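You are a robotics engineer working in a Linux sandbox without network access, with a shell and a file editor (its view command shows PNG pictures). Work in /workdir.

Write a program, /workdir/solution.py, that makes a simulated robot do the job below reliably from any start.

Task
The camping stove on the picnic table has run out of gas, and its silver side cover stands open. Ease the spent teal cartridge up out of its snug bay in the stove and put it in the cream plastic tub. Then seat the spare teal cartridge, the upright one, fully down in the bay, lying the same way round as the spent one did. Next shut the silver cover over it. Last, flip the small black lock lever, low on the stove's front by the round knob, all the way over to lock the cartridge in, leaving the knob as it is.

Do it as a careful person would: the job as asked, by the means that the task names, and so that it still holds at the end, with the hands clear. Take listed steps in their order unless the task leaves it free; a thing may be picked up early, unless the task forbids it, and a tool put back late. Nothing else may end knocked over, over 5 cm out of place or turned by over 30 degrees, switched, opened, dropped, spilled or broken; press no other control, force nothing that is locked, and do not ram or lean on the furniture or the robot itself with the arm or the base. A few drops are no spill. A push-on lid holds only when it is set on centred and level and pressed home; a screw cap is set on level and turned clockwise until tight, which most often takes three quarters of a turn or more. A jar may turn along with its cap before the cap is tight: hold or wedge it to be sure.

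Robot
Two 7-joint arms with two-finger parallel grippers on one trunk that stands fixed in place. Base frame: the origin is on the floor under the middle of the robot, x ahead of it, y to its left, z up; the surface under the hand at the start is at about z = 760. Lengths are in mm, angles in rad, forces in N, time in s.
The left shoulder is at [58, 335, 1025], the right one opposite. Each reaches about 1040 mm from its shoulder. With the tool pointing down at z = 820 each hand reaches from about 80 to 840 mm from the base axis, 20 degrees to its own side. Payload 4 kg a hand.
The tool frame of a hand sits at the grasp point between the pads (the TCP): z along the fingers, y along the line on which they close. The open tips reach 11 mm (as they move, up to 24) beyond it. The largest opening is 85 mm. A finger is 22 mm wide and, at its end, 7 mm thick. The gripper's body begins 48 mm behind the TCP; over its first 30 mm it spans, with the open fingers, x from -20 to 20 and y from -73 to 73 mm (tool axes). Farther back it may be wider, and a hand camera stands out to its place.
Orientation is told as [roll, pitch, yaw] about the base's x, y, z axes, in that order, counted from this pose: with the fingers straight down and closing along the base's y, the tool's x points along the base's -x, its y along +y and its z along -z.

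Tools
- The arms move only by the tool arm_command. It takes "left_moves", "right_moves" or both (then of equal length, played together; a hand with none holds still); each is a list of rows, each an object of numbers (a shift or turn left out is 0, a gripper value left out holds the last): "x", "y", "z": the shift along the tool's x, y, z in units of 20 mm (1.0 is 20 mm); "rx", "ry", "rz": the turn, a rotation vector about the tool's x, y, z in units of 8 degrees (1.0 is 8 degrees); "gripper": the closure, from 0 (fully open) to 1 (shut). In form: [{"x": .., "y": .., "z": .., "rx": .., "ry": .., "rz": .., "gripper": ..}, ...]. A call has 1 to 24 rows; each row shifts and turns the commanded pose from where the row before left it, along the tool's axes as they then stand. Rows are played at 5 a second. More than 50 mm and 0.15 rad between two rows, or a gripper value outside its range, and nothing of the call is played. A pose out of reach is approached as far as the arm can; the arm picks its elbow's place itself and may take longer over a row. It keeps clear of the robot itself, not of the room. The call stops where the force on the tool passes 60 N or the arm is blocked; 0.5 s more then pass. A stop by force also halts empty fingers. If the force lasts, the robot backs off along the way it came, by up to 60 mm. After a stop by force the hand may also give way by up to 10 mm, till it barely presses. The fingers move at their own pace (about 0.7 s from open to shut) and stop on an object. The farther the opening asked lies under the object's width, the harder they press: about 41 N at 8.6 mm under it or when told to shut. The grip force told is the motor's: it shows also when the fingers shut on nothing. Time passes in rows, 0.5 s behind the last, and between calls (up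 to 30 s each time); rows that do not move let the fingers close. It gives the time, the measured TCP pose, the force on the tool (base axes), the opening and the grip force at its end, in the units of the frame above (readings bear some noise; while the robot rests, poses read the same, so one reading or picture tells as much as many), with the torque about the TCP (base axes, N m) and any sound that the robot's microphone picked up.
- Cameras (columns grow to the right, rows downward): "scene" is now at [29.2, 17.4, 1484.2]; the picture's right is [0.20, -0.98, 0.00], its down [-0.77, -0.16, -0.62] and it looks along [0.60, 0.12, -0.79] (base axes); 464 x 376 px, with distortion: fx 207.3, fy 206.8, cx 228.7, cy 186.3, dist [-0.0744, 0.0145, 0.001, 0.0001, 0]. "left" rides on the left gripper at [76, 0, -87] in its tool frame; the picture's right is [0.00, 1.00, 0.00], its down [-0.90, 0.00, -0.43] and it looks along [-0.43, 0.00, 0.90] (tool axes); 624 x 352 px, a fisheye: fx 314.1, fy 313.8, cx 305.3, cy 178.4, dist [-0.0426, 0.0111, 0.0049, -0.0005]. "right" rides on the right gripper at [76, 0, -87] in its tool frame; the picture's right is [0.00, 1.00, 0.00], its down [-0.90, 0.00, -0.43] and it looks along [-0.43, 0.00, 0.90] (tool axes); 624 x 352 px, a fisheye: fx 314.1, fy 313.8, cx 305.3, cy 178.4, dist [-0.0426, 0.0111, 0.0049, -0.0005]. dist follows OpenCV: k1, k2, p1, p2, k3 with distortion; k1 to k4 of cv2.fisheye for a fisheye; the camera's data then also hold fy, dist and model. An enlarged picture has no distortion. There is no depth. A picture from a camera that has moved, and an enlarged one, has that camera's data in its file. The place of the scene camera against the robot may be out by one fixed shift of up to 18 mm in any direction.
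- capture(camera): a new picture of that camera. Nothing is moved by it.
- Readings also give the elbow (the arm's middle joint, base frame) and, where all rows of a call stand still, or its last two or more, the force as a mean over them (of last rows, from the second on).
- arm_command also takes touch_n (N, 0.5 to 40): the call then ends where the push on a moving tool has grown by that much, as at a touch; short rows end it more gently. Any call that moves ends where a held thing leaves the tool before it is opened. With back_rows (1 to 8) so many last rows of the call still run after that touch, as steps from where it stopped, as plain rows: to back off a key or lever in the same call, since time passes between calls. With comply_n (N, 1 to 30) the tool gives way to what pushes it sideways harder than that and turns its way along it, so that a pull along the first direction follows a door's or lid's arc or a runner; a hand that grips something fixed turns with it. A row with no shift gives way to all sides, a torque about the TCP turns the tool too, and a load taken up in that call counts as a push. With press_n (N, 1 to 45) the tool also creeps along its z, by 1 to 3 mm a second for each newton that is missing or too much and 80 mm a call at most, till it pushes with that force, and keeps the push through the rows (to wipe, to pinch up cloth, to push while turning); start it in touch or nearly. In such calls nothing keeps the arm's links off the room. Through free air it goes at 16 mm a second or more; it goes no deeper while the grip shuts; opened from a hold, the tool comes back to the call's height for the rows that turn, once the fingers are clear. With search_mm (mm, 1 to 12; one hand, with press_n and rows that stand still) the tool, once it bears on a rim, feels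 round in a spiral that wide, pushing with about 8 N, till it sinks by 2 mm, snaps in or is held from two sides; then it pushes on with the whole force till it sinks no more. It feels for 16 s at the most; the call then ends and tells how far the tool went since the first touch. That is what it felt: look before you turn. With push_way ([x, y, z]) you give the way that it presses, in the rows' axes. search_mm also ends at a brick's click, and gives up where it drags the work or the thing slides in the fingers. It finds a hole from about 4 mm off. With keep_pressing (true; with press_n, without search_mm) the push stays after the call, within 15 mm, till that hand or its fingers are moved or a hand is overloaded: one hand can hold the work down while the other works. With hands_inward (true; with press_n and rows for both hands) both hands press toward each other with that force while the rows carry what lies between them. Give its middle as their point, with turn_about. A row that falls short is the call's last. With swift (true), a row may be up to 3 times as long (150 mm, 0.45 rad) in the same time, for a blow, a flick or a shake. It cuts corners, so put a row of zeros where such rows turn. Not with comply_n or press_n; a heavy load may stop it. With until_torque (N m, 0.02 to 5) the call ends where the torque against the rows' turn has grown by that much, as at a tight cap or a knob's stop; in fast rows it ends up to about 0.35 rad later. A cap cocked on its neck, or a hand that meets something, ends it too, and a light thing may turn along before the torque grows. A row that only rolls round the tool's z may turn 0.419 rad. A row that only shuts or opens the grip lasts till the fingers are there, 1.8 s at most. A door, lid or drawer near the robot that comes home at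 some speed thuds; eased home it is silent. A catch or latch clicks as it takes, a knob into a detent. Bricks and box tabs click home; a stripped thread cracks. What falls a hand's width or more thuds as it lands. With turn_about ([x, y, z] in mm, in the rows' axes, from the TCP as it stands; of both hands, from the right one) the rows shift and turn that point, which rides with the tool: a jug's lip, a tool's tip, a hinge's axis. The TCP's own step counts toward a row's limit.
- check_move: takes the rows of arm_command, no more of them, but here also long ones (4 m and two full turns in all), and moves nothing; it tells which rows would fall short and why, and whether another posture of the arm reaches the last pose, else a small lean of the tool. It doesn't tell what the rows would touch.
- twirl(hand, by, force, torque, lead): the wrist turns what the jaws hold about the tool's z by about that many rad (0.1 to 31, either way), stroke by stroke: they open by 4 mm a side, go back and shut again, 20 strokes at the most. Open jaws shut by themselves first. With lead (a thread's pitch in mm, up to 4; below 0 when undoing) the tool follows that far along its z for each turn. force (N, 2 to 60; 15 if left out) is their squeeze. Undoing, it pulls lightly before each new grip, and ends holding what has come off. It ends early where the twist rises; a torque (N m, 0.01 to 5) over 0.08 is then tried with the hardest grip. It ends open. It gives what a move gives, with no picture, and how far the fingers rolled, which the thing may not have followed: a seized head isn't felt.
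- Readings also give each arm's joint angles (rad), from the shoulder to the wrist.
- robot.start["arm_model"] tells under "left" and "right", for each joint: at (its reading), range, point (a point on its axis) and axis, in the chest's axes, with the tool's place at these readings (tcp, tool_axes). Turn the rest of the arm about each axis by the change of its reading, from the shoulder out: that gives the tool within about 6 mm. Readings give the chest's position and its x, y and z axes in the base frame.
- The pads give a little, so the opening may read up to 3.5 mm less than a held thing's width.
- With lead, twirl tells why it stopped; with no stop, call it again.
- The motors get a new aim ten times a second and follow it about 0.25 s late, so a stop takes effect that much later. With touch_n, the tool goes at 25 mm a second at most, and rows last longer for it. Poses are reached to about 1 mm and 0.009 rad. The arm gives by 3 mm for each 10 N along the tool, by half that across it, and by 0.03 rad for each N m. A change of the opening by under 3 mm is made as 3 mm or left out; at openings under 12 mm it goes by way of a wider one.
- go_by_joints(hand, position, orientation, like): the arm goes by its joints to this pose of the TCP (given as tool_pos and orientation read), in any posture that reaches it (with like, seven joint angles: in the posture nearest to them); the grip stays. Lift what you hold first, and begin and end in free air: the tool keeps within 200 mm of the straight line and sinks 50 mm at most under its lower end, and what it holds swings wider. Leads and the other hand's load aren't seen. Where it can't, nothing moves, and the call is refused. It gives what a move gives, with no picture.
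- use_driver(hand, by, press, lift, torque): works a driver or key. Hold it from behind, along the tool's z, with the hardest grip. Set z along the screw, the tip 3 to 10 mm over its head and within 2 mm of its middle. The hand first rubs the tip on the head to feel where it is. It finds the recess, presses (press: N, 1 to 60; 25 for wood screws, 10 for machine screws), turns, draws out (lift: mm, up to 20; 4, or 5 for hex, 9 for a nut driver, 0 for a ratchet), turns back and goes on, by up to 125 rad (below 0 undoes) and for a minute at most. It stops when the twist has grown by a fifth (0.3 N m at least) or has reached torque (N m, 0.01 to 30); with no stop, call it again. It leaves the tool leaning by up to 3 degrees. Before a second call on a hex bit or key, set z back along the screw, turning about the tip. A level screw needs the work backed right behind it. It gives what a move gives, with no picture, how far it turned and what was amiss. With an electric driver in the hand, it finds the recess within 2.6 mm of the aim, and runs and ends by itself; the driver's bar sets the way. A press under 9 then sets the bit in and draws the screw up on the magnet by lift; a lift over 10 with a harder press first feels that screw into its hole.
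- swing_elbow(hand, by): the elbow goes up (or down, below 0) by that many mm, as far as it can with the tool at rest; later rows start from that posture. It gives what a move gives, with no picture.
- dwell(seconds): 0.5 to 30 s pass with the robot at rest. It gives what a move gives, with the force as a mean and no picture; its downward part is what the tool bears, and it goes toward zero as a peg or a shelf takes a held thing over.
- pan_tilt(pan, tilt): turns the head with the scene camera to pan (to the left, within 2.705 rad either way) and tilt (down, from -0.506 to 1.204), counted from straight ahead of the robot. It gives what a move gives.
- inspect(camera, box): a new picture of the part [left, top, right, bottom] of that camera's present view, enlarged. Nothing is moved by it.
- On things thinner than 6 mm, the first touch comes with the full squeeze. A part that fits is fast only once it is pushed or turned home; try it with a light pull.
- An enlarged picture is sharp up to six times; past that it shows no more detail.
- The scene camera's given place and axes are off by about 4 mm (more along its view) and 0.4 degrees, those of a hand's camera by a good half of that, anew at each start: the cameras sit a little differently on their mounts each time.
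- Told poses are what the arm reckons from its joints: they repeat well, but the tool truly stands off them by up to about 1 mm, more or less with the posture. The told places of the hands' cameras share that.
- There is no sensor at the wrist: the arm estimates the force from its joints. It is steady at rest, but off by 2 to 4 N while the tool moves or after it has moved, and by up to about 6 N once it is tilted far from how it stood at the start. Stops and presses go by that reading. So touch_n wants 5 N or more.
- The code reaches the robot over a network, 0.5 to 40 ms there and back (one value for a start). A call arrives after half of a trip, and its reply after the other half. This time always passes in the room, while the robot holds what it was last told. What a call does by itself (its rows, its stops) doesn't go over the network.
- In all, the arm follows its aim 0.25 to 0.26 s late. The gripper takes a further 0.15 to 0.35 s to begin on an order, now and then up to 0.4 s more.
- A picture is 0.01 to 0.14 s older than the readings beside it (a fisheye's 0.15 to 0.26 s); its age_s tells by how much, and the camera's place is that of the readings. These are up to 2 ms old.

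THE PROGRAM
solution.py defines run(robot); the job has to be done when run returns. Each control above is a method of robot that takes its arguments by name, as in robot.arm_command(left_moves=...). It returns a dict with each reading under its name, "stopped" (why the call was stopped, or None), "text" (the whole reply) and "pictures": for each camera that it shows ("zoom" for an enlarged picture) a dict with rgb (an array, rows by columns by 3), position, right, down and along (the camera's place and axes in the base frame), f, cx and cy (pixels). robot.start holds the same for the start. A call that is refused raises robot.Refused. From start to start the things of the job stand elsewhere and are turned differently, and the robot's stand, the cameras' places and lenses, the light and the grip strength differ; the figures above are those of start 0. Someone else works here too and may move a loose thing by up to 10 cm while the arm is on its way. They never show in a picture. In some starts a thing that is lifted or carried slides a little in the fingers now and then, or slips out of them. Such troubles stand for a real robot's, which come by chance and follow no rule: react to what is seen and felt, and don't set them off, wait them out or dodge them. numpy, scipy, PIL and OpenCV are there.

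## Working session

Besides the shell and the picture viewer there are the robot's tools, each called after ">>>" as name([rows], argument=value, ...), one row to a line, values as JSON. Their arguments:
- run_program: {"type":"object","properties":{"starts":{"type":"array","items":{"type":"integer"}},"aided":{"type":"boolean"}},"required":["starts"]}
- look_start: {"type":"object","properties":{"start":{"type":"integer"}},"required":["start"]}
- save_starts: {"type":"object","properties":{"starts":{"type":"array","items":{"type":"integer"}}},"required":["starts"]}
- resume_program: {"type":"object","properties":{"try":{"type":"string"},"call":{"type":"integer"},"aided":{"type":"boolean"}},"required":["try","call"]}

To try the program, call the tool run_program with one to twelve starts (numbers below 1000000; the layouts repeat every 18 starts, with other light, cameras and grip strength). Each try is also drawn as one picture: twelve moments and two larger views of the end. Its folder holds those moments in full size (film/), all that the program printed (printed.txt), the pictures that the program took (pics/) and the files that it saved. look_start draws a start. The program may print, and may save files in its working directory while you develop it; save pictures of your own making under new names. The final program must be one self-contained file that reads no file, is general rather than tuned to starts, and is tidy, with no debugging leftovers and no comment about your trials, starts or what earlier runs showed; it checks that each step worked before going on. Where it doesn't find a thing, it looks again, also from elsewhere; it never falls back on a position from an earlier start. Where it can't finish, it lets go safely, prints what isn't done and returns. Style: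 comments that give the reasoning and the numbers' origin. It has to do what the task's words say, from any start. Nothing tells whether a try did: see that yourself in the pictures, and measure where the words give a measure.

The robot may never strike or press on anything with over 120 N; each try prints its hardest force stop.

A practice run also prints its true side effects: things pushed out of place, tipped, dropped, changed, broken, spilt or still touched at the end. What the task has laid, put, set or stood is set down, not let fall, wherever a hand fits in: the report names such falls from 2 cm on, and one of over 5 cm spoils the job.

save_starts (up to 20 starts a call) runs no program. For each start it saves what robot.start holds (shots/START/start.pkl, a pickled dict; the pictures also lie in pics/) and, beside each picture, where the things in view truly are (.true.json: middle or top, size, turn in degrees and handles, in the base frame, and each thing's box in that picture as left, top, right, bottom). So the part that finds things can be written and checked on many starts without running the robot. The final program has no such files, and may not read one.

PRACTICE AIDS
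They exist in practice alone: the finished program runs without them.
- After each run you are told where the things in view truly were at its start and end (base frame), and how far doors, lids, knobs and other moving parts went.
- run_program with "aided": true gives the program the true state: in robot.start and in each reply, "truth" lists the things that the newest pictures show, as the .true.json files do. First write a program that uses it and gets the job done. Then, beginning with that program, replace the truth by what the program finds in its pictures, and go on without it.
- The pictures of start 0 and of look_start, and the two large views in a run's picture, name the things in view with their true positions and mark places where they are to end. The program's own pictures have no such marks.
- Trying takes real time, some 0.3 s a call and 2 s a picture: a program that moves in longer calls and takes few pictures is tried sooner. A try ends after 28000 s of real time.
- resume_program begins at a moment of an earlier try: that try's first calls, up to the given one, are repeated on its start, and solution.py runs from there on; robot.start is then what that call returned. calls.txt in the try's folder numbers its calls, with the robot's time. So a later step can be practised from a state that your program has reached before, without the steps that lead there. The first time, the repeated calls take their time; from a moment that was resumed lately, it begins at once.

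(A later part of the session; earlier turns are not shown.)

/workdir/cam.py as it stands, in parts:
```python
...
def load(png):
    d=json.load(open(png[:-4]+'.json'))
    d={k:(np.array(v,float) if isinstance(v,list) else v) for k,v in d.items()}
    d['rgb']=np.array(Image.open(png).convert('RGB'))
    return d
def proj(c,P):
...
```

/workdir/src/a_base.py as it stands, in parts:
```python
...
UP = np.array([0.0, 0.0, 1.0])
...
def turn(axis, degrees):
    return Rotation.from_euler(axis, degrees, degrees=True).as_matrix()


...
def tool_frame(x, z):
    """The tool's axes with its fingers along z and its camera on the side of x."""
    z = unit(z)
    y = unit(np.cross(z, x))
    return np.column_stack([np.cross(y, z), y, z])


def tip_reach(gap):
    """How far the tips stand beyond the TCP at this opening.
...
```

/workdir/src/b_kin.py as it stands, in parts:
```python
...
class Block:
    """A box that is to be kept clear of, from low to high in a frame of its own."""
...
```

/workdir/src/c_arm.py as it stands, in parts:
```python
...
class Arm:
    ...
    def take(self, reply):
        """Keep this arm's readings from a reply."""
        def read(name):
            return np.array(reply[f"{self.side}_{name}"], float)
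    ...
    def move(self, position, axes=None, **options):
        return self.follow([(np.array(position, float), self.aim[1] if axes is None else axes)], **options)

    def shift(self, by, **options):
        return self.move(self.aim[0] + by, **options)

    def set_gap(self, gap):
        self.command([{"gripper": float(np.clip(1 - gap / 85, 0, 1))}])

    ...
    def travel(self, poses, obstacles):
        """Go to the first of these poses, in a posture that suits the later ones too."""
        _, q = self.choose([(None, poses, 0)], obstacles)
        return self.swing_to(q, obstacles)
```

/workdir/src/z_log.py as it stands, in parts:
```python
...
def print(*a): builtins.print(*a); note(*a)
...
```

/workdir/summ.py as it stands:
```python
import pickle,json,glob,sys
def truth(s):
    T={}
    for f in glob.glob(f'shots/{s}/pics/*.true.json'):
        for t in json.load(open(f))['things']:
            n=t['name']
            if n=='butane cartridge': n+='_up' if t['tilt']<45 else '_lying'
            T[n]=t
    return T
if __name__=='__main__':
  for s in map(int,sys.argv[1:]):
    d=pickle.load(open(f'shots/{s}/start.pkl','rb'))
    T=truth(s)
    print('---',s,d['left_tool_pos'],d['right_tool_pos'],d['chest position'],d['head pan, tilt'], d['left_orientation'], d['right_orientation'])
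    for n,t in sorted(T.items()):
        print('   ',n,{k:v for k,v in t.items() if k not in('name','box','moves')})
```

```bash
cd /workdir; cat proto2.py; cat mont.py; ls runs/*/pics | head -150
```

```text
def things(reply):
    T={}
    for t in reply['truth']:
        n=t['name']
        if n=='butane cartridge': n+='_up' if t['tilt']<45 else '_lying'
        T.setdefault(n,[]).append(np.array(t.get('centre',[0,0,0])))
    return T
def can_balls(base,axis): return np.array([list(base+axis*s)+[36] for s in (30,60,95,130,160)])
def body(arm):
    c,r=arm.chain.balls(arm.joints[None],NO_LOAD); return Balls(c[0,4:],r[4:])
def deep(base,n,side,al=45,s=133,d0=6):
    d=-n*math.sin(math.radians(al))+side*math.cos(math.radians(al))
    return base+s*n-d0*d,tool_frame(n,d)
def about(n,deg,v): return Rotation.from_rotvec(n*np.radians(deg)).apply(v)
def run(robot):
    L,R=Arm(robot,'left'),Arm(robot,'right')
    def lost(a):
        if a.gap<50:
            robot.capture(camera='scene'); robot.dwell(seconds=2); robot.capture(camera='scene'); robot.capture(camera=a.side); raise NotDone('lost')
    try: job(robot,L,R,lost)
    except NotDone as e: print('NOTDONE',e)
def job(robot,L,R,lost):
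    cap=lambda c: robot.capture(camera=c)
    T=things(robot.start)
    c=T['butane cartridge_lying'][0]; S=T['butane stove'][0]*[1,1,0]
    base=[Block([-140,-165,700],[140,165,816],S),Post(S+[0,45,0],100,855),Post(S+[282,101,0],122,951),Block([250,-900,600],[2000,900,760]),Block([-150,-420,850],[130,420,900]),Post([0,0],45,1600),Block([-140,-170,700],[-100,-75,851],S),Block([-110,-235,700],[140,-165,886],S)]
    far=base[2:6]
    L.travel([(np.array([330.,640,1150]),turn('z',110)@DOWNWARD)],far)
    T=things(cap('scene')); tub=T['mixing tub'][0]; sp=T['butane cartridge_up'][0]
    n=np.array([-1.,0,0]); F=tool_frame(-n,-UP)
    R.move(c+[40,5,150],DOWNWARD); cap('right')
    R.travel([(c+[-35,5,150],F),(c+26*UP,F)],far); cap('right')
    c=things(robot.last)['butane cartridge_lying'][0]
    g=c+[4,0,26]
    R.set_gap(78)
    R.move(g+[0,0,10],F); R.move(g,speed=20)
    R.set_gap(0)
    R.shift(30*UP,speed=25); lost(R)
    R.shift(55*UP,speed=60); lost(R); cap('right')
    b=c-91*n+85*UP
    obs=base+[Post(sp,33,951),Post(tub,86,885)]
    def poses(ph):
        p,A=deep(b,n,about(n,ph,-UP)); return [(p-70*A[:,2],A),(p,A)]
    ph,q=L.choose([(ph,poses(ph),-ph/300) for ph in range(0,61,15)],obs+[body(R)])
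    print('phi',ph)
    L.swing_to(q,obs+[body(R)]); cap('left')
    b=things(robot.last)['butane cartridge_lying'][0]-91*n
    P=poses(ph)
    L.move(*P[1],speed=60); L.set_gap(0)
    R.set_gap(80); R.shift(90*UP,speed=100); cap('left')
    R.travel([(np.array([450.,-480,1100]),turn('z',150)@DOWNWARD)],far)
    hb,hn=L.axes.T@(b-L.position),L.axes.T@n
    L.load=can_balls(hb,hn); lost(L)
    L.shift(70*UP,speed=100); lost(L)
    def holdpose(b,n,side):
        _,A=deep(b,n,side); return b-A@hb,A
    def tubposes(az): return [holdpose(tub*[1,1,0]+z*UP,UP,heading(az)) for z in(915,767)]
    load=L.load; L.load=NO_LOAD
    az,q=L.choose([(az,tubposes(az),0) for az in range(-150,151,15)],obs[:-1])
    L.load=load
    print('az',az)
    L.swing_to(q,obs); lost(L)
    cap('left'); cap('scene')
    tub=things(robot.last)['mixing tub'][0]
    P=tubposes(az)
    L.move(*P[0]); lost(L); L.move(P[1][0]+12*UP,speed=100); lost(L); L.shift(-22*UP,speed=15,touch_n=6)
    cap('left')
    L.set_gap(85); L.load=NO_LOAD
    L.shift(-70*L.axes[:,2],speed=80); cap('left'); L.shift(60*UP)
    cap('scene')
    def spare(): return max(things(robot.last)['butane cartridge_up'],key=lambda p:np.linalg.norm(p-tub))
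    sp=spare()
    obs=base+[Post(tub,86,885),Post(tub,33,958)]
    def spposes(az):
        p,A=deep(sp*[1,1,0]+760*UP,UP,heading(az)); return [(p-80*A[:,2],A),(p,A)]
    az,q=L.choose([(az,spposes(az),0) for az in range(-105,106,15)],obs)
    print(az)
    L.swing_to(q,obs+[Post(sp,33,951)])
    cap('left'); sp=spare()
    P=spposes(az)
    L.move(*P[0]); L.move(*P[1],speed=80); cap('left'); L.set_gap(0)
    hn=L.axes.T@UP; hb=L.axes.T@(sp*[1,1,0]+760*UP-L.position)
    L.shift(30*UP,speed=50); lost(L); L.shift(110*UP,speed=120); lost(L); cap('left')
    L.load=can_balls(hb,hn)
    b=c-91*n+[3,2,85]
    def poses(ph): return [holdpose(b+z*UP,n,about(n,ph,-UP)) for z in(40,0)]
    ph,q=L.choose([(ph,poses(ph),-ph/300) for ph in range(0,61,15)],obs)
    print('phi',ph)
    L.swing_to(q,obs); lost(L)
    L.move(*poses(ph)[1],speed=80); lost(L); cap('left')
    g=b+87*n+24*UP
    R.travel([(g+80*UP,F),(g,F),(g-85*UP,F)],far+[body(L)]); cap('right')
    g=things(robot.last)['butane cartridge_lying'][0]-4*n+24*UP
    R.move(g,F,speed=60); R.set_gap(0); lost(R)
    L.set_gap(85); L.load=NO_LOAD; L.shift(-70*L.axes[:,2],speed=80)
    L.travel([(np.array([400.,400,1150]),DOWNWARD)],obs+[body(R)])
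    R.take(robot.last); lost(R); cap('right')
    R.move(c+[7,2,42],speed=50); lost(R); R.shift(-22*UP,speed=15,touch_n=7)
    R.set_gap(76); R.shift(40*UP); R.set_gap(0); R.shift(-25*UP,speed=15,touch_n=10)
    R.move(c+[-35,5,150]); R.set_gap(85); cap('right')
import sys
from PIL import Image, ImageDraw
def mont(files,out,cols=3,w=520):
    ims=[Image.open(f).convert('RGB') for f in files]
    ims=[i.resize((w,int(i.height*w/i.width)),Image.LANCZOS) for i in ims]
    h=max(i.height for i in ims)
    W=Image.new('RGB',(w*cols,h*((len(ims)+cols-1)//cols)))
    for k,i in enumerate(ims):
        ImageDraw.Draw(i).text((3,3),'/'.join(files[k].split('/')[-3:]),fill=(255,255,0))
        W.paste(i,(w*(k%cols),h*(k//cols)))
    W.save(out)
if __name__=='__main__':
    mont(sys.argv[4:],sys.argv[1],int(sys.argv[2]),int(sys.argv[3]))
runs/007_start1/pics:
000_left.json
000_left.png
000_right.json
000_right.png
000_scene.json
000_scene.png
003_scene.json
003_scene.png
005_right.json
005_right.png
008_right.json
008_right.png
016_right.json
016_right.png

runs/008_start1/pics:
000_left.json
000_left.png
000_right.json
000_right.png
000_scene.json
000_scene.png
002_scene.json
002_scene.png
004_right.json
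004_right.png
007_right.json
007_right.png
015_right.json
015_right.png
019_left.json
019_left.png
025_left.json
025_left.png
032_left.json
032_left.png
033_scene.json
033_scene.png
037_left.json
037_left.png
041_left.json
041_left.png
043_scene.json
043_scene.png
046_left.json
046_left.png
050_left.json
050_left.png
054_left.json
054_left.png
061_left.json
061_left.png
063_right.json
063_right.png
073_right.json
073_right.png
084_right.json
084_right.png

runs/009_start0/pics:
000_left.json
000_left.png
000_right.json
000_right.png
000_scene.json
000_scene.png
002_scene.json
002_scene.png
004_right.json
004_right.png
007_right.json
007_right.png
015_right.json
015_right.png
019_left.json
019_left.png
025_left.json
025_left.png
032_left.json
032_left.png
033_scene.json
033_scene.png
038_left.json
038_left.png
041_left.json
041_left.png
043_scene.json
043_scene.png
046_left.json
046_left.png
050_left.json
050_left.png
054_left.json
054_left.png
059_left.json
059_left.png
062_right.json
062_right.png
071_right.json
071_right.png
082_right.json
082_right.png

runs/009_start2/pics:
000_left.json
000_left.png
000_right.json
000_right.png
000_scene.json
000_scene.png
002_scene.json
002_scene.png
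004_right.json
004_right.png
007_right.json
007_right.png
015_right.json
015_right.png
021_left.json
021_left.png
027_left.json
027_left.png
033_left.json
033_left.png
034_scene.json
034_scene.png
038_left.json
038_left.png
042_left.json
042_left.png
044_scene.json
044_scene.png
047_left.json
047_left.png
051_left.json
051_left.png
055_left.json
055_left.png
062_left.json
062_left.png
064_right.json
064_right.png
075_scene.json
075_scene.png
077_scene.json
077_scene.png
078_right.json
078_right.png
```

View /workdir/runs/010_start4/film.png

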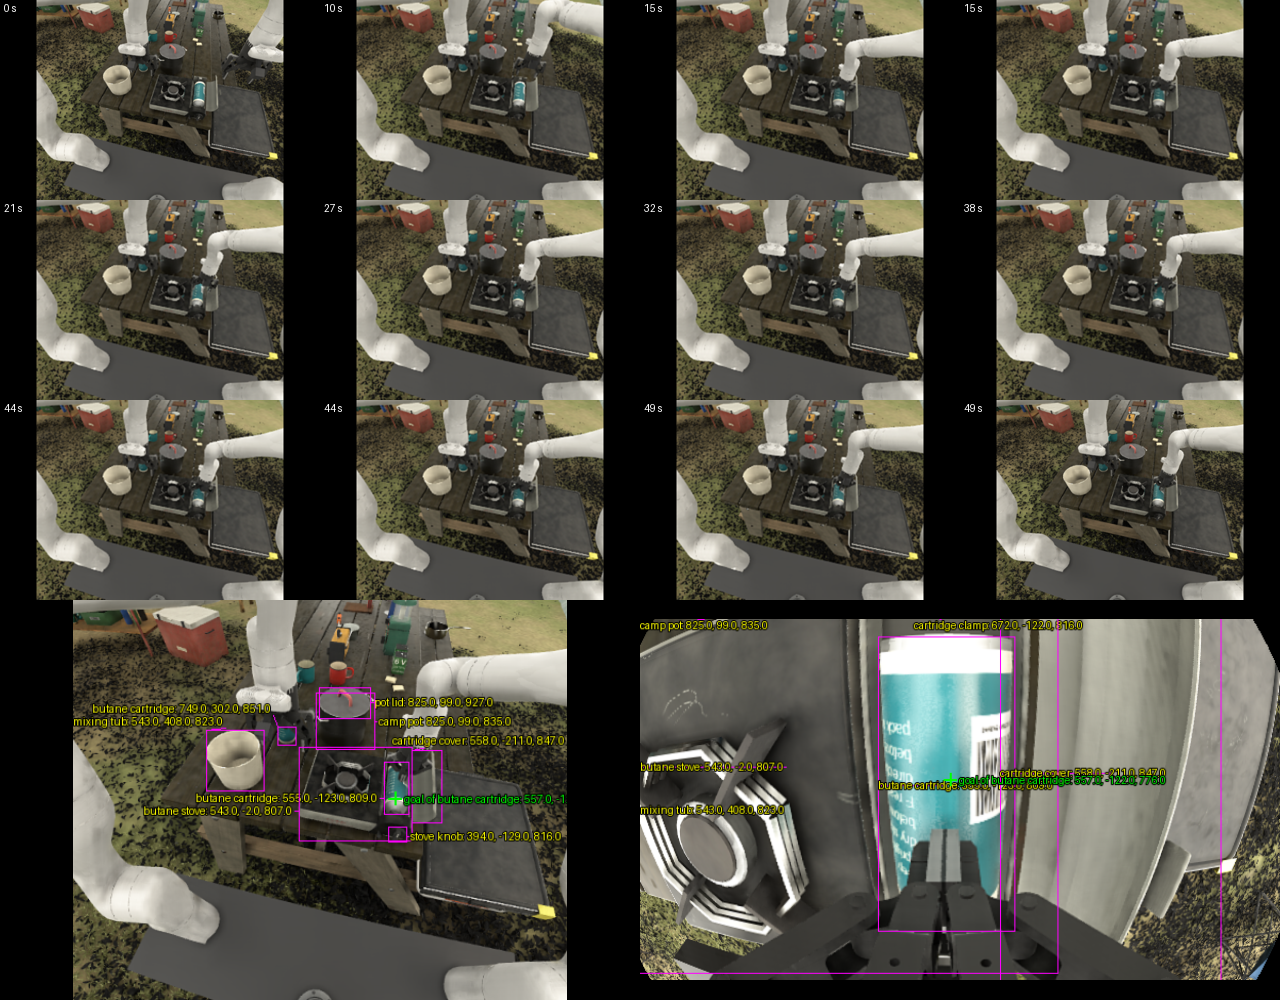

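```bash
cd /workdir; cat > proto4.py <<'EOF'
def things(reply):
    T={}
    for t in reply['truth']:
        n=t['name']
        if n=='butane cartridge': n+='_up' if t['tilt']<45 else '_lying'
        T.setdefault(n,[]).append(np.array(t.get('centre',[0,0,0])))
    return T
def run(robot):
    L,R=Arm(robot,'left'),Arm(robot,'right')
    T=things(robot.start)
    c=T['butane cartridge_lying'][0]
    far=[Block([250,-900,600],[2000,900,760])]
    n=np.array([-1.,0,0]); F0=tool_frame(-n,-UP)
    R.travel([(c+[15,5,170],F0),(c+26*UP,F0)],far); robot.capture(camera='right')
    for th,dy,dx in ((9,0,3),(6,0,3),(12,0,3),(9,-2,3),(9,1.5,3),(9,0,-15)):
        F=turn('x',-th)@F0
        S=things(robot.last)['butane stove'][0]
        c=things(robot.last)['butane cartridge_lying'][0]
        c=np.array([c[0],S[1]-125,809])
        t=33*math.sin(math.radians(th))-7*math.cos(math.radians(th))
        g=c+[dx,dy,0]+(t-tip_reach(69))*F[:,2]
        R.set_gap(69)
        R.move(g+[0,0,35],F); R.move(g+[0,0,15],speed=50); R.shift(-22*UP,speed=12,touch_n=10); z=R.position-g
        R.shift(1.0*UP); R.set_gap(0)
        out=f'th {th} dy {dy} dx {dx} touch {z} gap {R.gap} F {R.force}'
        g=R.position
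        R.shift(40*UP,speed=25)
        out+=f' -> gap {R.gap}'
        if R.gap>50:
            R.take(robot.dwell(seconds=3)); out+=f' later {R.gap}'
            if th==9 and dy==0: robot.capture(camera='right')
        if R.gap>50:
            R.move(g+[0,0,15],F,speed=30); R.move(g+[0,0,1],speed=20); R.set_gap(69)
        R.shift(25*UP)
        print(out)
EOF
cat src/a_base.py src/b_kin.py src/c_arm.py proto4.py src/z_log.py > solution.py
python -c "
exec(open('src/a_base.py').read())
F0=tool_frame([1,0,0],-UP); print(turn('x',-9)@F0)"
```

```text
[[ 1.          0.          0.        ]
 [ 0.         -0.98768834 -0.15643447]
 [ 0.          0.15643447 -0.98768834]]
```

>>> run_program(starts=[4,5], aided=true)

```text
start 4: the program ran to its end; ended at 104 s after 68 calls; force stops 1, the hardest at 60 N; side effects: none; picture: runs/011_start4/film.png
truly, at the start (base frame, mm): butane cartridge middle [554.0, -127.0, 809.0], turned -90.0 degrees; mixing tub middle [543.0, 408.0, 823.0], turned -110.0 degrees; butane cartridge middle [749.0, 302.0, 851.0], turned 18.0 degrees; cartridge bay top [557.0, -122.0, 776.0], turned -90.0 degrees; cartridge cover middle [558.0, -211.0, 847.0], turned to 115.0 degrees (shut 0.0, open 115.0); cartridge lock lever middle [389.0, -83.0, 802.0], turned to 0.0 degrees (shut 0.0, open 50.0); stove knob middle [394.0, -129.0, 816.0], turned to 0.0 degrees (shut 0.0, open 160.0); butane stove middle [543.0, -2.0, 807.0], turned -90.0 degrees; cartridge clamp middle [672.0, -122.0, 816.0], slid to 0.0 (shut 0.0, open 43.0); pot lid middle [825.0, 99.0, 927.0], turned -135.0 degrees
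truly, at the end (base frame, mm): butane cartridge middle [553.0, -129.0, 809.0], turned -90.0 degrees; mixing tub middle [543.0, 408.0, 823.0], turned -110.0 degrees; butane cartridge middle [749.0, 302.0, 851.0], turned 18.0 degrees; cartridge bay top [557.0, -123.0, 776.0], turned -90.0 degrees; cartridge cover middle [558.0, -212.0, 847.0], turned to 115.0 degrees (shut 0.0, open 115.0); cartridge lock lever middle [389.0, -84.0, 802.0], turned to 0.1 degrees (shut 0.0, open 50.0); cartridge clamp middle [672.0, -123.0, 816.0], slid to 0.1 (shut 0.0, open 43.0); stove knob middle [394.0, -130.0, 816.0], turned to 0.0 degrees (shut 0.0, open 160.0); butane stove middle [543.0, -3.0, 807.0], turned -90.0 degrees; pot lid middle [825.0, 99.0, 927.0], turned -135.0 degrees; camp pot middle [825.0, 99.0, 835.0], turned -45.0 degrees
truly, parts that move: cartridge cover turns from 0 (shut) to 115 (open) degrees: 115 at the start, 115 to 115 on the way, 115 at the end; cartridge lock lever turns from 0 (shut) to 50 (open) degrees: 0 at the start, 0 to 0.1 on the way, 0.1 at the end; stove knob turns from 0 (shut) to 160 (open) degrees: 0 at the start, 0 to 0 on the way, 0 at the end; cartridge clamp slides from 0 (shut) to 43 (open) mm: 0 at the start, 0 to 0.1 on the way, 0.1 at the end
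th 9 dy 0 dx 3 touch [ 1.4  -0.29  5.24] gap 62.7 F [-0.3  0.5  3. ] -> gap 62.7 later 62.7
th 6 dy 0 dx 3 touch [-0.5   0.28  2.16] gap 63.4 F [-0.4 -0.2  1.4] -> gap 63.4 later 63.4
th 12 dy 0 dx 3 touch [ 0.7  -0.28  9.74] gap 60.1 F [ 0.7 -0.2  4.8] -> gap 0.0
th 9 dy -2 dx 3 touch [ 0.8  -0.09  5.44] gap 62.4 F [ 1.4 -0.4  2.5] -> gap 8.2
th 9 dy 1.5 dx 3 touch [-1.3   1.01  4.94] gap 62.7 F [-1.5  0.3  3.6] -> gap 62.7 later 62.7
th 9 dy 0 dx -15 touch [1.   1.41 4.64] gap 63.4 F [ 0.4 -1.4  4.2] -> gap 63.4 later 63.4

start 5: the program ran to its end; ended at 87 s after 58 calls; force stops 0; side effects: none; picture: runs/011_start5/film.png
truly, at the start (base frame, mm): butane cartridge middle [504.0, -122.0, 809.0], turned -90.0 degrees; mixing tub middle [492.0, 395.0, 823.0], turned -6.0 degrees; butane cartridge middle [712.0, 370.0, 851.0], turned -10.0 degrees; cartridge bay top [507.0, -117.0, 776.0], turned -90.0 degrees; cartridge cover middle [508.0, -206.0, 847.0], turned to 115.0 degrees (shut 0.0, open 115.0); cartridge lock lever middle [339.0, -78.0, 802.0], turned to 0.0 degrees (shut 0.0, open 50.0); stove knob middle [344.0, -124.0, 816.0], turned to 0.0 degrees (shut 0.0, open 160.0); butane stove middle [493.0, 3.0, 807.0], turned -90.0 degrees; cartridge clamp middle [622.0, -117.0, 816.0], slid to 0.0 (shut 0.0, open 43.0); pot lid middle [775.0, 104.0, 927.0], turned -135.0 degrees
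truly, at the end (base frame, mm): butane cartridge middle [504.0, -124.0, 809.0], turned -90.0 degrees; mixing tub middle [492.0, 395.0, 823.0], turned -6.0 degrees; butane cartridge middle [712.0, 370.0, 851.0], turned -10.0 degrees; cartridge bay top [507.0, -118.0, 776.0], turned -90.0 degrees; cartridge cover middle [508.0, -207.0, 847.0], turned to 115.0 degrees (shut 0.0, open 115.0); cartridge lock lever middle [339.0, -79.0, 802.0], turned to 0.1 degrees (shut 0.0, open 50.0); cartridge clamp middle [622.0, -118.0, 816.0], slid to 0.1 (shut 0.0, open 43.0); stove knob middle [344.0, -125.0, 816.0], turned to 0.0 degrees (shut 0.0, open 160.0); butane stove middle [493.0, 2.0, 807.0], turned -90.0 degrees; pot lid middle [775.0, 104.0, 927.0], turned -135.0 degrees; camp pot middle [775.0, 104.0, 835.0], turned -45.0 degrees
truly, parts that move: cartridge cover turns from 0 (shut) to 115 (open) degrees: 115 at the start, 115 to 115 on the way, 115 at the end; cartridge lock lever turns from 0 (shut) to 50 (open) degrees: 0 at the start, 0 to 0.1 on the way, 0.1 at the end; stove knob turns from 0 (shut) to 160 (open) degrees: 0 at the start, 0 to 0 on the way, 0 at the end; cartridge clamp slides from 0 (shut) to 43 (open) mm: 0 at the start, 0 to 0.1 on the way, 0.1 at the end
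th 9 dy 0 dx 3 touch [0.5  0.71 5.84] gap 62.0 F [-0.4  0.6  4.8] -> gap 0.0
th 6 dy 0 dx 3 touch [ 0.3  -0.12  2.06] gap 63.6 F [-1.5  1.5  2.1] -> gap 63.6 later 63.6
th 12 dy 0 dx 3 touch [ 0.3   0.62 10.24] gap 58.8 F [-1.7  1.2  8. ] -> gap 0.0
th 9 dy -2 dx 3 touch [ 1.1  -0.09  6.04] gap 62.8 F [-0.5  3.1  1. ] -> gap 62.8 later 62.8
th 9 dy 1.5 dx 3 touch [-0.9  -0.29  6.44] gap 62.0 F [-0.2  0.2  4.9] -> gap 14.8
th 9 dy 0 dx -15 touch [0.4  0.51 5.84] gap 62.0 F [0.5 0.1 2.9] -> gap 0.0
```

```bash
cd /workdir; cat runs/011_start4/log.txt | cut -c1-170 | head -100; ls runs/011_start4/pics
```

```text
  #1 9.6 go_ r 568.6 -121.3 979.1 o 0 0 -180 F 1.5 -1.8 -1.1 gap 85.1 0
  #     TRUE car[554, -127, 809] y-90 t90 tub[543, 408, 823] y-110 t0 car[749, 302, 851] y18 t0 sto[543, -2, 807] y-90 t0
  #2 capture right
  #3 10.7 arm r 568.6 -121.4 979.1 o 0 0 180 F 0.6 -0.2 -2.0 gap 69.3 0
  #4 11.9 arm r 558.3 -124.6 862.5 o 9 0 180 F 1.3 -0.8 -0.8 gap 69.3 0
  #5 12.8 arm r 557.6 -123.8 842.0 o 9 0 180 F -1.5 0.0 0.0 gap 69.3 0
  #6 15.1 arm r 558.4 -124.4 832.5 o 8 0 180 F -1.1 -3.9 1.9 gap 69.3 0  the force on the tool changed by as much as was asked; the commanded 
  #7 15.8 arm r 557.6 -124.5 833.1 o 9 0 180 F 1.0 -0.3 0.6 gap 69.3 0
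  #8 17.4 arm r 557.3 -122.6 834.3 o 9 0 180 F -0.3 0.5 3.0 gap 62.7 21
  #     TRUE car[554, -126, 809] y-90 t90 in r[-3, 0, 26]
  #9 19.6 arm r 557.7 -124.2 872.8 o 9 0 -180 F -1.1 -1.2 -3.3 gap 62.7 22
  #     TRUE car[554, -128, 847] y-90 t90 in r[-4, 0, 26]
  #11 capture right
  #12 24.7 arm r 557.0 -122.4 848.9 o 10 0 180 F 1.2 0.1 -3.7 gap 62.7 21
  #     TRUE car[553, -127, 823] y-90 t90 in r[-4, 0, 26]
  #13 26.0 arm r 557.3 -123.0 835.3 o 10 0 180 F 1.8 -1.6 -4.1 gap 62.7 21
  #     TRUE car[553, -127, 809] y-90 t90 in r[-4, 0, 27]
  #14 27.1 arm r 557.3 -123.2 835.6 o 10 0 179 F -0.2 -0.6 0.2 gap 69.3 0
  #15 27.9 arm r 556.5 -121.8 859.7 o 10 0 180 F 1.1 0.5 0.2 gap 69.3 0
th 9 dy 0 dx 3 touch [ 1.4  -0.29  5.24] gap 62.7 F [-0.3  0.5  3. ] -> gap 62.7 later 62.7
  #16 28.6 arm r 556.9 -122.0 859.9 o 10 0 180 F -0.2 0.4 -0.5 gap 69.3 0
  #17 29.3 arm r 555.5 -124.7 863.7 o 7 0 180 F -0.1 -1.5 -0.1 gap 69.3 0
  #18 30.2 arm r 555.0 -124.4 843.3 o 7 0 180 F 0.2 0.1 -1.9 gap 69.3 0
  #19 32.7 arm r 555.5 -124.6 831.3 o 6 0 180 F 1.3 -0.9 -0.8 gap 69.6 0  the force on the tool changed by as much as was asked; the commanded 
  #20 33.4 arm r 555.6 -125.5 831.4 o 7 0 180 F 1.3 -1.0 -1.1 gap 69.6 0
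  #21 35.0 arm r 555.5 -125.1 832.9 o 6 0 180 F -0.4 -0.2 1.4 gap 63.4 21
  #     TRUE car[553, -128, 809] y-90 t90 in r[-2, 0, 24]
  #22 37.2 arm r 555.6 -125.3 873.0 o 7 0 180 F -0.9 -0.7 -4.8 gap 63.4 21
  #     TRUE car[553, -128, 849] y-90 t90 in r[-3, 0, 24]
  #     TRUE car[553, -128, 848] y-90 t90 in r[-2, 0, 25]
  #24 42.2 arm r 555.5 -125.9 847.0 o 6 0 180 F -0.8 -0.9 -3.3 gap 63.4 22
  #     TRUE car[553, -128, 823] y-90 t90 in r[-2, 0, 24]
  #25 43.5 arm r 555.4 -125.8 833.6 o 6 0 180 F 0.6 0.7 -3.4 gap 63.4 21
  #26 45.0 arm r 555.4 -125.7 833.4 o 6 0 180 F 0.6 -2.1 -2.0 gap 68.6 0
  #     TRUE car[553, -126, 809] y-90 t90 in r[-2, -2, 24]
  #27 45.7 arm r 555.6 -125.8 859.1 o 6 0 180 F -1.4 -0.7 0.8 gap 69.3 0
th 6 dy 0 dx 3 touch [-0.5   0.28  2.16] gap 63.4 F [-0.4 -0.2  1.4] -> gap 63.4 later 63.4
  #28 46.4 arm r 555.6 -125.7 858.8 o 6 0 180 F -1.4 -0.8 1.0 gap 69.3 0
  #29 47.2 arm r 556.0 -124.6 860.1 o 12 0 180 F -1.3 -2.1 0.8 gap 69.3 0
  #30 48.2 arm r 556.0 -124.2 840.0 o 12 0 180 F -1.0 2.3 -0.3 gap 69.3 0
  #31 50.2 arm r 556.7 -123.8 835.1 o 12 0 180 F 1.2 -0.7 1.0 gap 69.3 0  the force on the tool changed by as much as was asked; the commanded 
  #32 51.0 arm r 556.2 -124.1 835.7 o 12 0 180 F 1.8 -0.8 2.7 gap 69.3 0
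  #33 52.7 arm r 556.2 -122.4 838.0 o 12 0 -180 F 0.7 -0.2 4.8 gap 60.1 21
  #34 54.8 arm r 555.7 -122.9 865.2 o 13 0 180 F 1.0 -1.3 0.6 gap 0.0 18  the held thing left the tool; the commanded pose is now the measured 
  #35 55.5 arm r 555.6 -123.6 889.9 o 13 0 180 F -0.7 -0.8 -1.4 gap 0.0 17
  #     TRUE car[553, -129, 809] y-90 t90
th 12 dy 0 dx 3 touch [ 0.7  -0.28  9.74] gap 60.1 F [ 0.7 -0.2  4.8] -> gap 0.0
  #36 56.8 arm r 555.9 -123.6 890.2 o 12 0 180 F -0.8 -0.7 -1.3 gap 68.6 0
  #37 57.7 arm r 556.4 -125.7 862.7 o 9 0 180 F -1.6 -1.0 -1.1 gap 68.6 0
  #38 58.6 arm r 556.2 -126.2 842.2 o 9 0 180 F 0.9 -0.2 0.9 gap 68.6 0
  #39 61.0 arm r 556.8 -126.2 832.7 o 8 0 -180 F 0.0 -2.3 2.7 gap 69.3 0  the force on the tool changed by as much as was asked; the commanded 
  #40 61.7 arm r 556.9 -126.0 833.2 o 9 0 -180 F -0.1 -0.4 0.9 gap 68.6 0
  #41 63.5 arm r 556.7 -124.7 835.0 o 9 0 -180 F 1.4 -0.4 2.5 gap 62.4 21
  #42 65.2 arm r 557.1 -120.3 864.2 o 8 1 -180 F -1.8 1.4 11.7 gap 8.2 6  the held thing left the tool; the commanded pose is now the measured 
  #     TRUE car[552, -128, 809] y-90 t90 sto[543, -3, 807] y-90 t0
  #43 66.6 arm r 556.0 -122.1 881.3 o 9 0 -180 F 0.3 -0.7 -1.8 gap 0.0 18
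  #     TRUE car[552, -118, 809] y-90 t90
th 9 dy -2 dx 3 touch [ 0.8  -0.09  5.44] gap 62.4 F [ 1.4 -0.4  2.5] -> gap 8.2
  #44 68.1 arm r 556.0 -122.1 881.3 o 9 0 -180 F 0.2 -0.6 -1.6 gap 69.3 0
  #45 68.8 arm r 554.5 -125.8 853.9 o 9 0 -180 F 0.4 0.2 -1.1 gap 69.3 0
  #46 70.0 arm r 553.8 -123.9 837.8 o 9 0 -180 F 1.2 -0.8 0.2 gap 69.3 0 stops so far: 1, the hardest at 60 N  the force on the tool passed its limit at 60 N (the reading
  #     TRUE car[552, -125, 809] y-90 t90 in r[-2, -3, 29]
  #47 72.1 arm r 553.7 -122.6 832.2 o 8 0 -180 F -0.1 -1.2 3.4 gap 70.0 0 stops so far: 1, the hardest at 60 N  the force on the tool changed by as much as was asked; the
  #48 72.8 arm r 553.8 -123.8 833.2 o 9 -1 -180 F 0.5 -0.4 2.5 gap 69.6 0 stops so far: 1, the hardest at 60 N
  #49 74.7 arm r 554.0 -121.9 834.1 o 9 0 -180 F -1.5 0.3 3.6 gap 62.7 21 stops so far: 1, the hardest at 60 N
  #50 76.8 arm r 554.2 -123.3 871.7 o 9 0 -179 F 0.4 -0.9 -4.7 gap 62.7 21 stops so far: 1, the hardest at 60 N
  #     TRUE car[553, -127, 846] y-90 t90 in r[-1, 0, 26]
  #52 81.8 arm r 554.8 -122.3 847.5 o 10 0 -180 F 0.3 -0.1 -5.5 gap 62.7 21 stops so far: 1, the hardest at 60 N
  #     TRUE car[553, -127, 822] y-90 t90 in r[-2, 0, 26]
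  #53 83.2 arm r 554.7 -122.7 834.8 o 9 0 -180 F -0.8 -1.5 -0.2 gap 62.7 21 stops so far: 1, the hardest at 60 N
  #54 84.6 arm r 555.1 -123.3 833.6 o 10 0 180 F 1.3 -2.6 0.6 gap 69.3 0 stops so far: 1, the hardest at 60 N
  #55 85.5 arm r 554.5 -122.4 859.0 o 9 0 -180 F 2.1 -1.2 -1.9 gap 69.6 0 stops so far: 1, the hardest at 60 N
th 9 dy 1.5 dx 3 touch [-1.3   1.01  4.94] gap 62.7 F [-1.5  0.3  3.6] -> gap 62.7 later 62.7
  #56 86.2 arm r 554.5 -122.9 858.6 o 9 0 -180 F 2.3 -0.9 -2.2 gap 69.6 0 stops so far: 1, the hardest at 60 N
  #57 86.9 arm r 538.6 -125.6 861.3 o 9 0 -180 F 0.1 -1.5 -2.1 gap 69.6 0 stops so far: 1, the hardest at 60 N
  #58 87.8 arm r 538.5 -126.2 840.5 o 10 0 -180 F -0.7 -0.2 1.8 gap 69.6 0 stops so far: 1, the hardest at 60 N
  #59 90.2 arm r 539.0 -123.7 831.9 o 8 0 -180 F -0.1 0.0 1.5 gap 70.3 0 stops so far: 1, the hardest at 60 N  the force on the tool changed by as much as was asked; the 
  #60 90.9 arm r 538.6 -123.5 832.5 o 8 0 -180 F 0.7 -2.8 0.8 gap 69.6 0 stops so far: 1, the hardest at 60 N
  #61 92.6 arm r 538.7 -122.1 834.1 o 8 0 -180 F 0.4 -1.4 4.2 gap 63.4 22 stops so far: 1, the hardest at 60 N
  #62 94.7 arm r 538.9 -123.2 871.5 o 8 0 -180 F 1.5 0.2 -3.4 gap 63.4 21 stops so far: 1, the hardest at 60 N
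  #64 capture right
  #65 99.6 arm r 538.4 -121.5 847.7 o 9 0 180 F -0.1 -1.0 -1.7 gap 61.7 18 stops so far: 1, the hardest at 60 N
  #     TRUE car[552, -126, 818] y-92 t84 in r[13, 0, 30]
  #66 100.7 arm r 539.6 -119.3 853.0 o 9 0 180 F -3.0 0.6 8.5 gap 44.6 8 stops so far: 1, the hardest at 60 N  the held thing left the tool; the commanded pose is now the
  #67 103.0 arm r 539.4 -119.5 852.6 o 9 0 180 F 2.0 -1.4 -0.7 gap 69.6 0 stops so far: 1, the hardest at 60 N
  #68 103.8 arm r 539.3 -121.0 872.4 o 9 0 180 F 0.4 -1.2 -1.9 gap 69.6 0 stops so far: 1, the hardest at 60 N
th 9 dy 0 dx -15 touch [1.   1.41 4.64] gap 63.4 F [ 0.4 -1.4  4.2] -> gap 63.4 later 63.4
000_left.json
000_left.png
000_right.json
000_right.png
000_scene.json
000_scene.png
003_right.json
003_right.png
014_right.json
014_right.png
080_right.json
080_right.png
```

```bash
cd /workdir; python - <<'EOF'
from PIL import Image
a=Image.open('runs/011_start4/pics/014_right.png').crop((130,120,490,352)).resize((1080,696),Image.LANCZOS)
b=Image.open('runs/011_start4/pics/003_right.png').resize((1080,609),Image.LANCZOS)
W=Image.new('RGB',(1080,1305)); W.paste(a,(0,0)); W.paste(b,(0,696)); W.save('v/a.png')
EOF
```

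```text
(no output)
```

View /workdir/v/a.png

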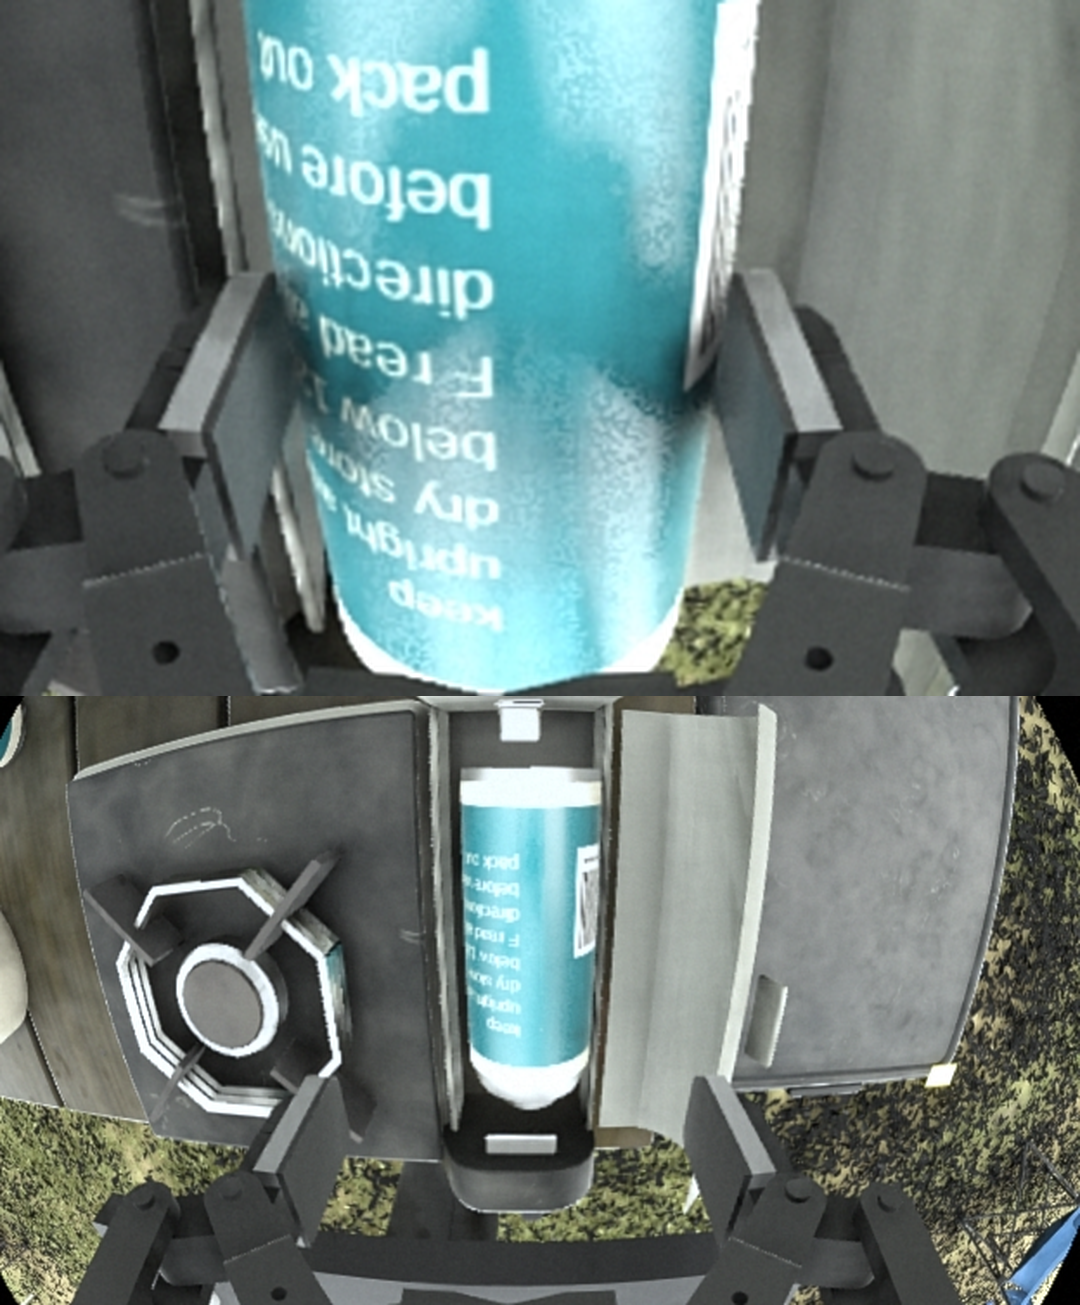

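```bash
cd /workdir
python mont.py v/a.png 2 760 runs/008_start1/pics/{004_right,019_left,025_left,054_left,061_left,063_right}.png runs/009_start2/pics/{062_left,078_right}.png
```

```text
(no output)
```

View /workdir/v/a.png

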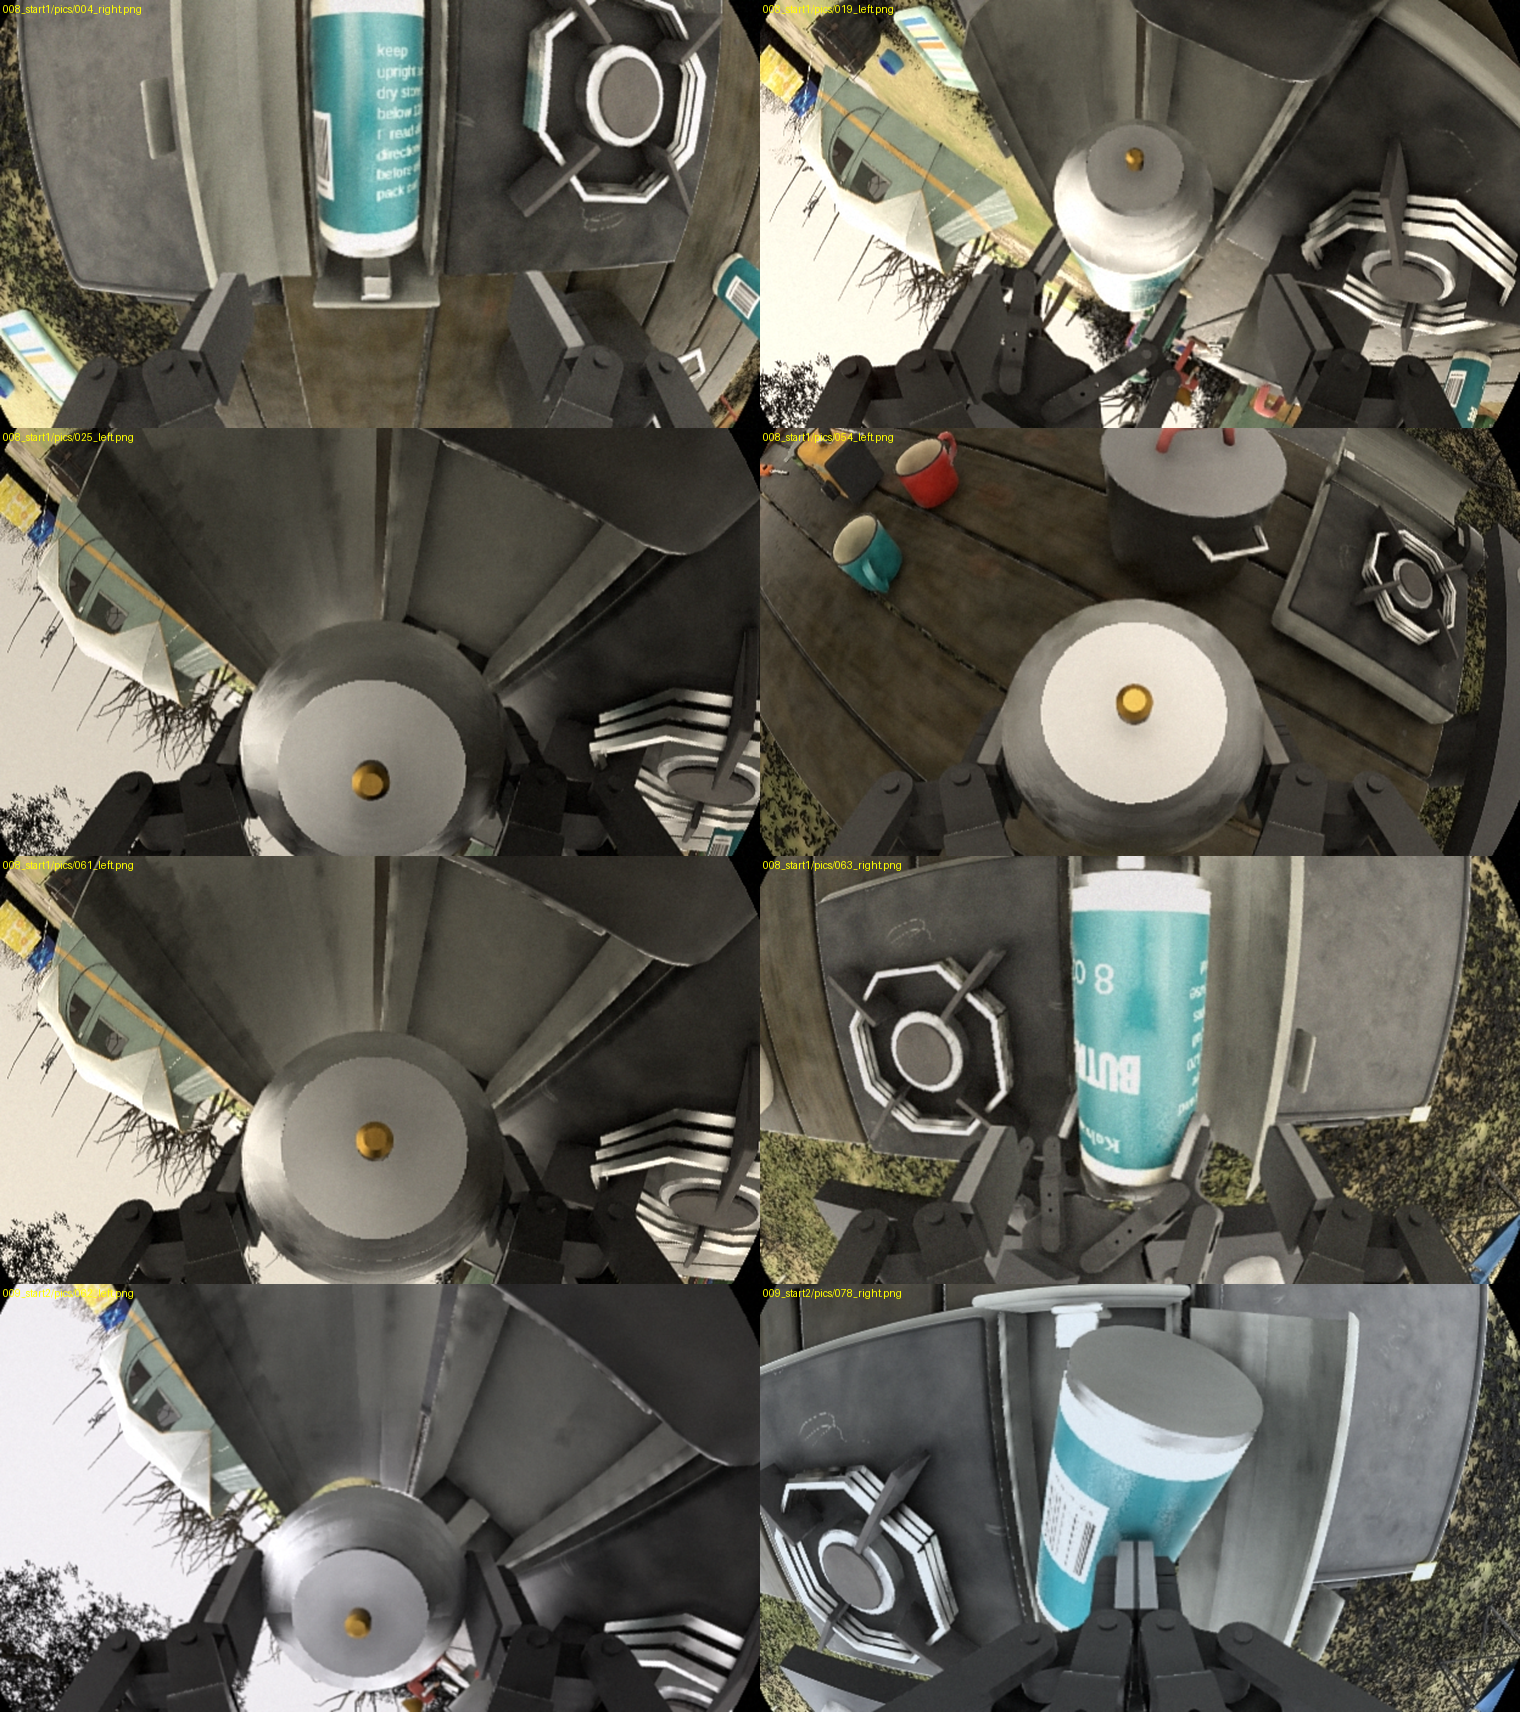

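```bash
cd /workdir
cat > rect.py <<'EOF'
import numpy as np, cv2, cam
from summ import truth
def bay(s):
    c=truth(s%18)['butane stove']['centre']; return np.array([c[0]+14,c[1]-120,0.])
def rect(c,o,z,xr=(-200,150),yr=(-130,300),k=2.5,grid=True):
    xs=np.arange(xr[1],xr[0],-1/k); ys=np.arange(yr[1],yr[0],-1/k)
    X,Y=np.meshgrid(xs,ys,indexing='ij')
    P=np.stack([X+o[0],Y+o[1],X*0+z],-1).reshape(-1,3)
    uv=cam.proj(c,P).reshape(*X.shape,2).astype(np.float32)
    im=cv2.remap(c['rgb'],uv[...,0],uv[...,1],cv2.INTER_CUBIC)
    im=(255*(im/255.)**0.7).astype(np.uint8)
    if grid:
        for x in range(xr[0]//20*20,xr[1],20):
            r=int((xr[1]-x)*k); cv2.putText(im,str(x),(0,r+3),0,0.33,(255,255,0))
            for y in range(yr[0]//20*20,yr[1],20):
                cv2.circle(im,(int((yr[1]-y)*k),r),1,(255,0,0),-1)
        for y in range(yr[0]//20*20,yr[1],20): cv2.putText(im,str(y),(int((yr[1]-y)*k)-8,10),0,0.33,(255,255,0))
    return im
EOF
python - <<'EOF'
import rect,cam,numpy as np
from PIL import Image
ims=[]
for f in ['runs/009_start0/pics/004_right.png','runs/009_start0/pics/007_right.png']:
    c=cam.load(f); o=rect.bay(0); print(c['position']-o,c['along'])
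    ims.append(rect.rect(c,o,816,k=2.2))
Image.fromarray(np.vstack(ims)).save('v/a.png')
EOF
```

```text
[-3.9500e+01 -2.0000e-01  1.0473e+03] [ 0.43    0.001  -0.9028]
[3.7500e+01 1.0000e-01 1.0471e+03] [-0.4304 -0.0033 -0.9026]
```

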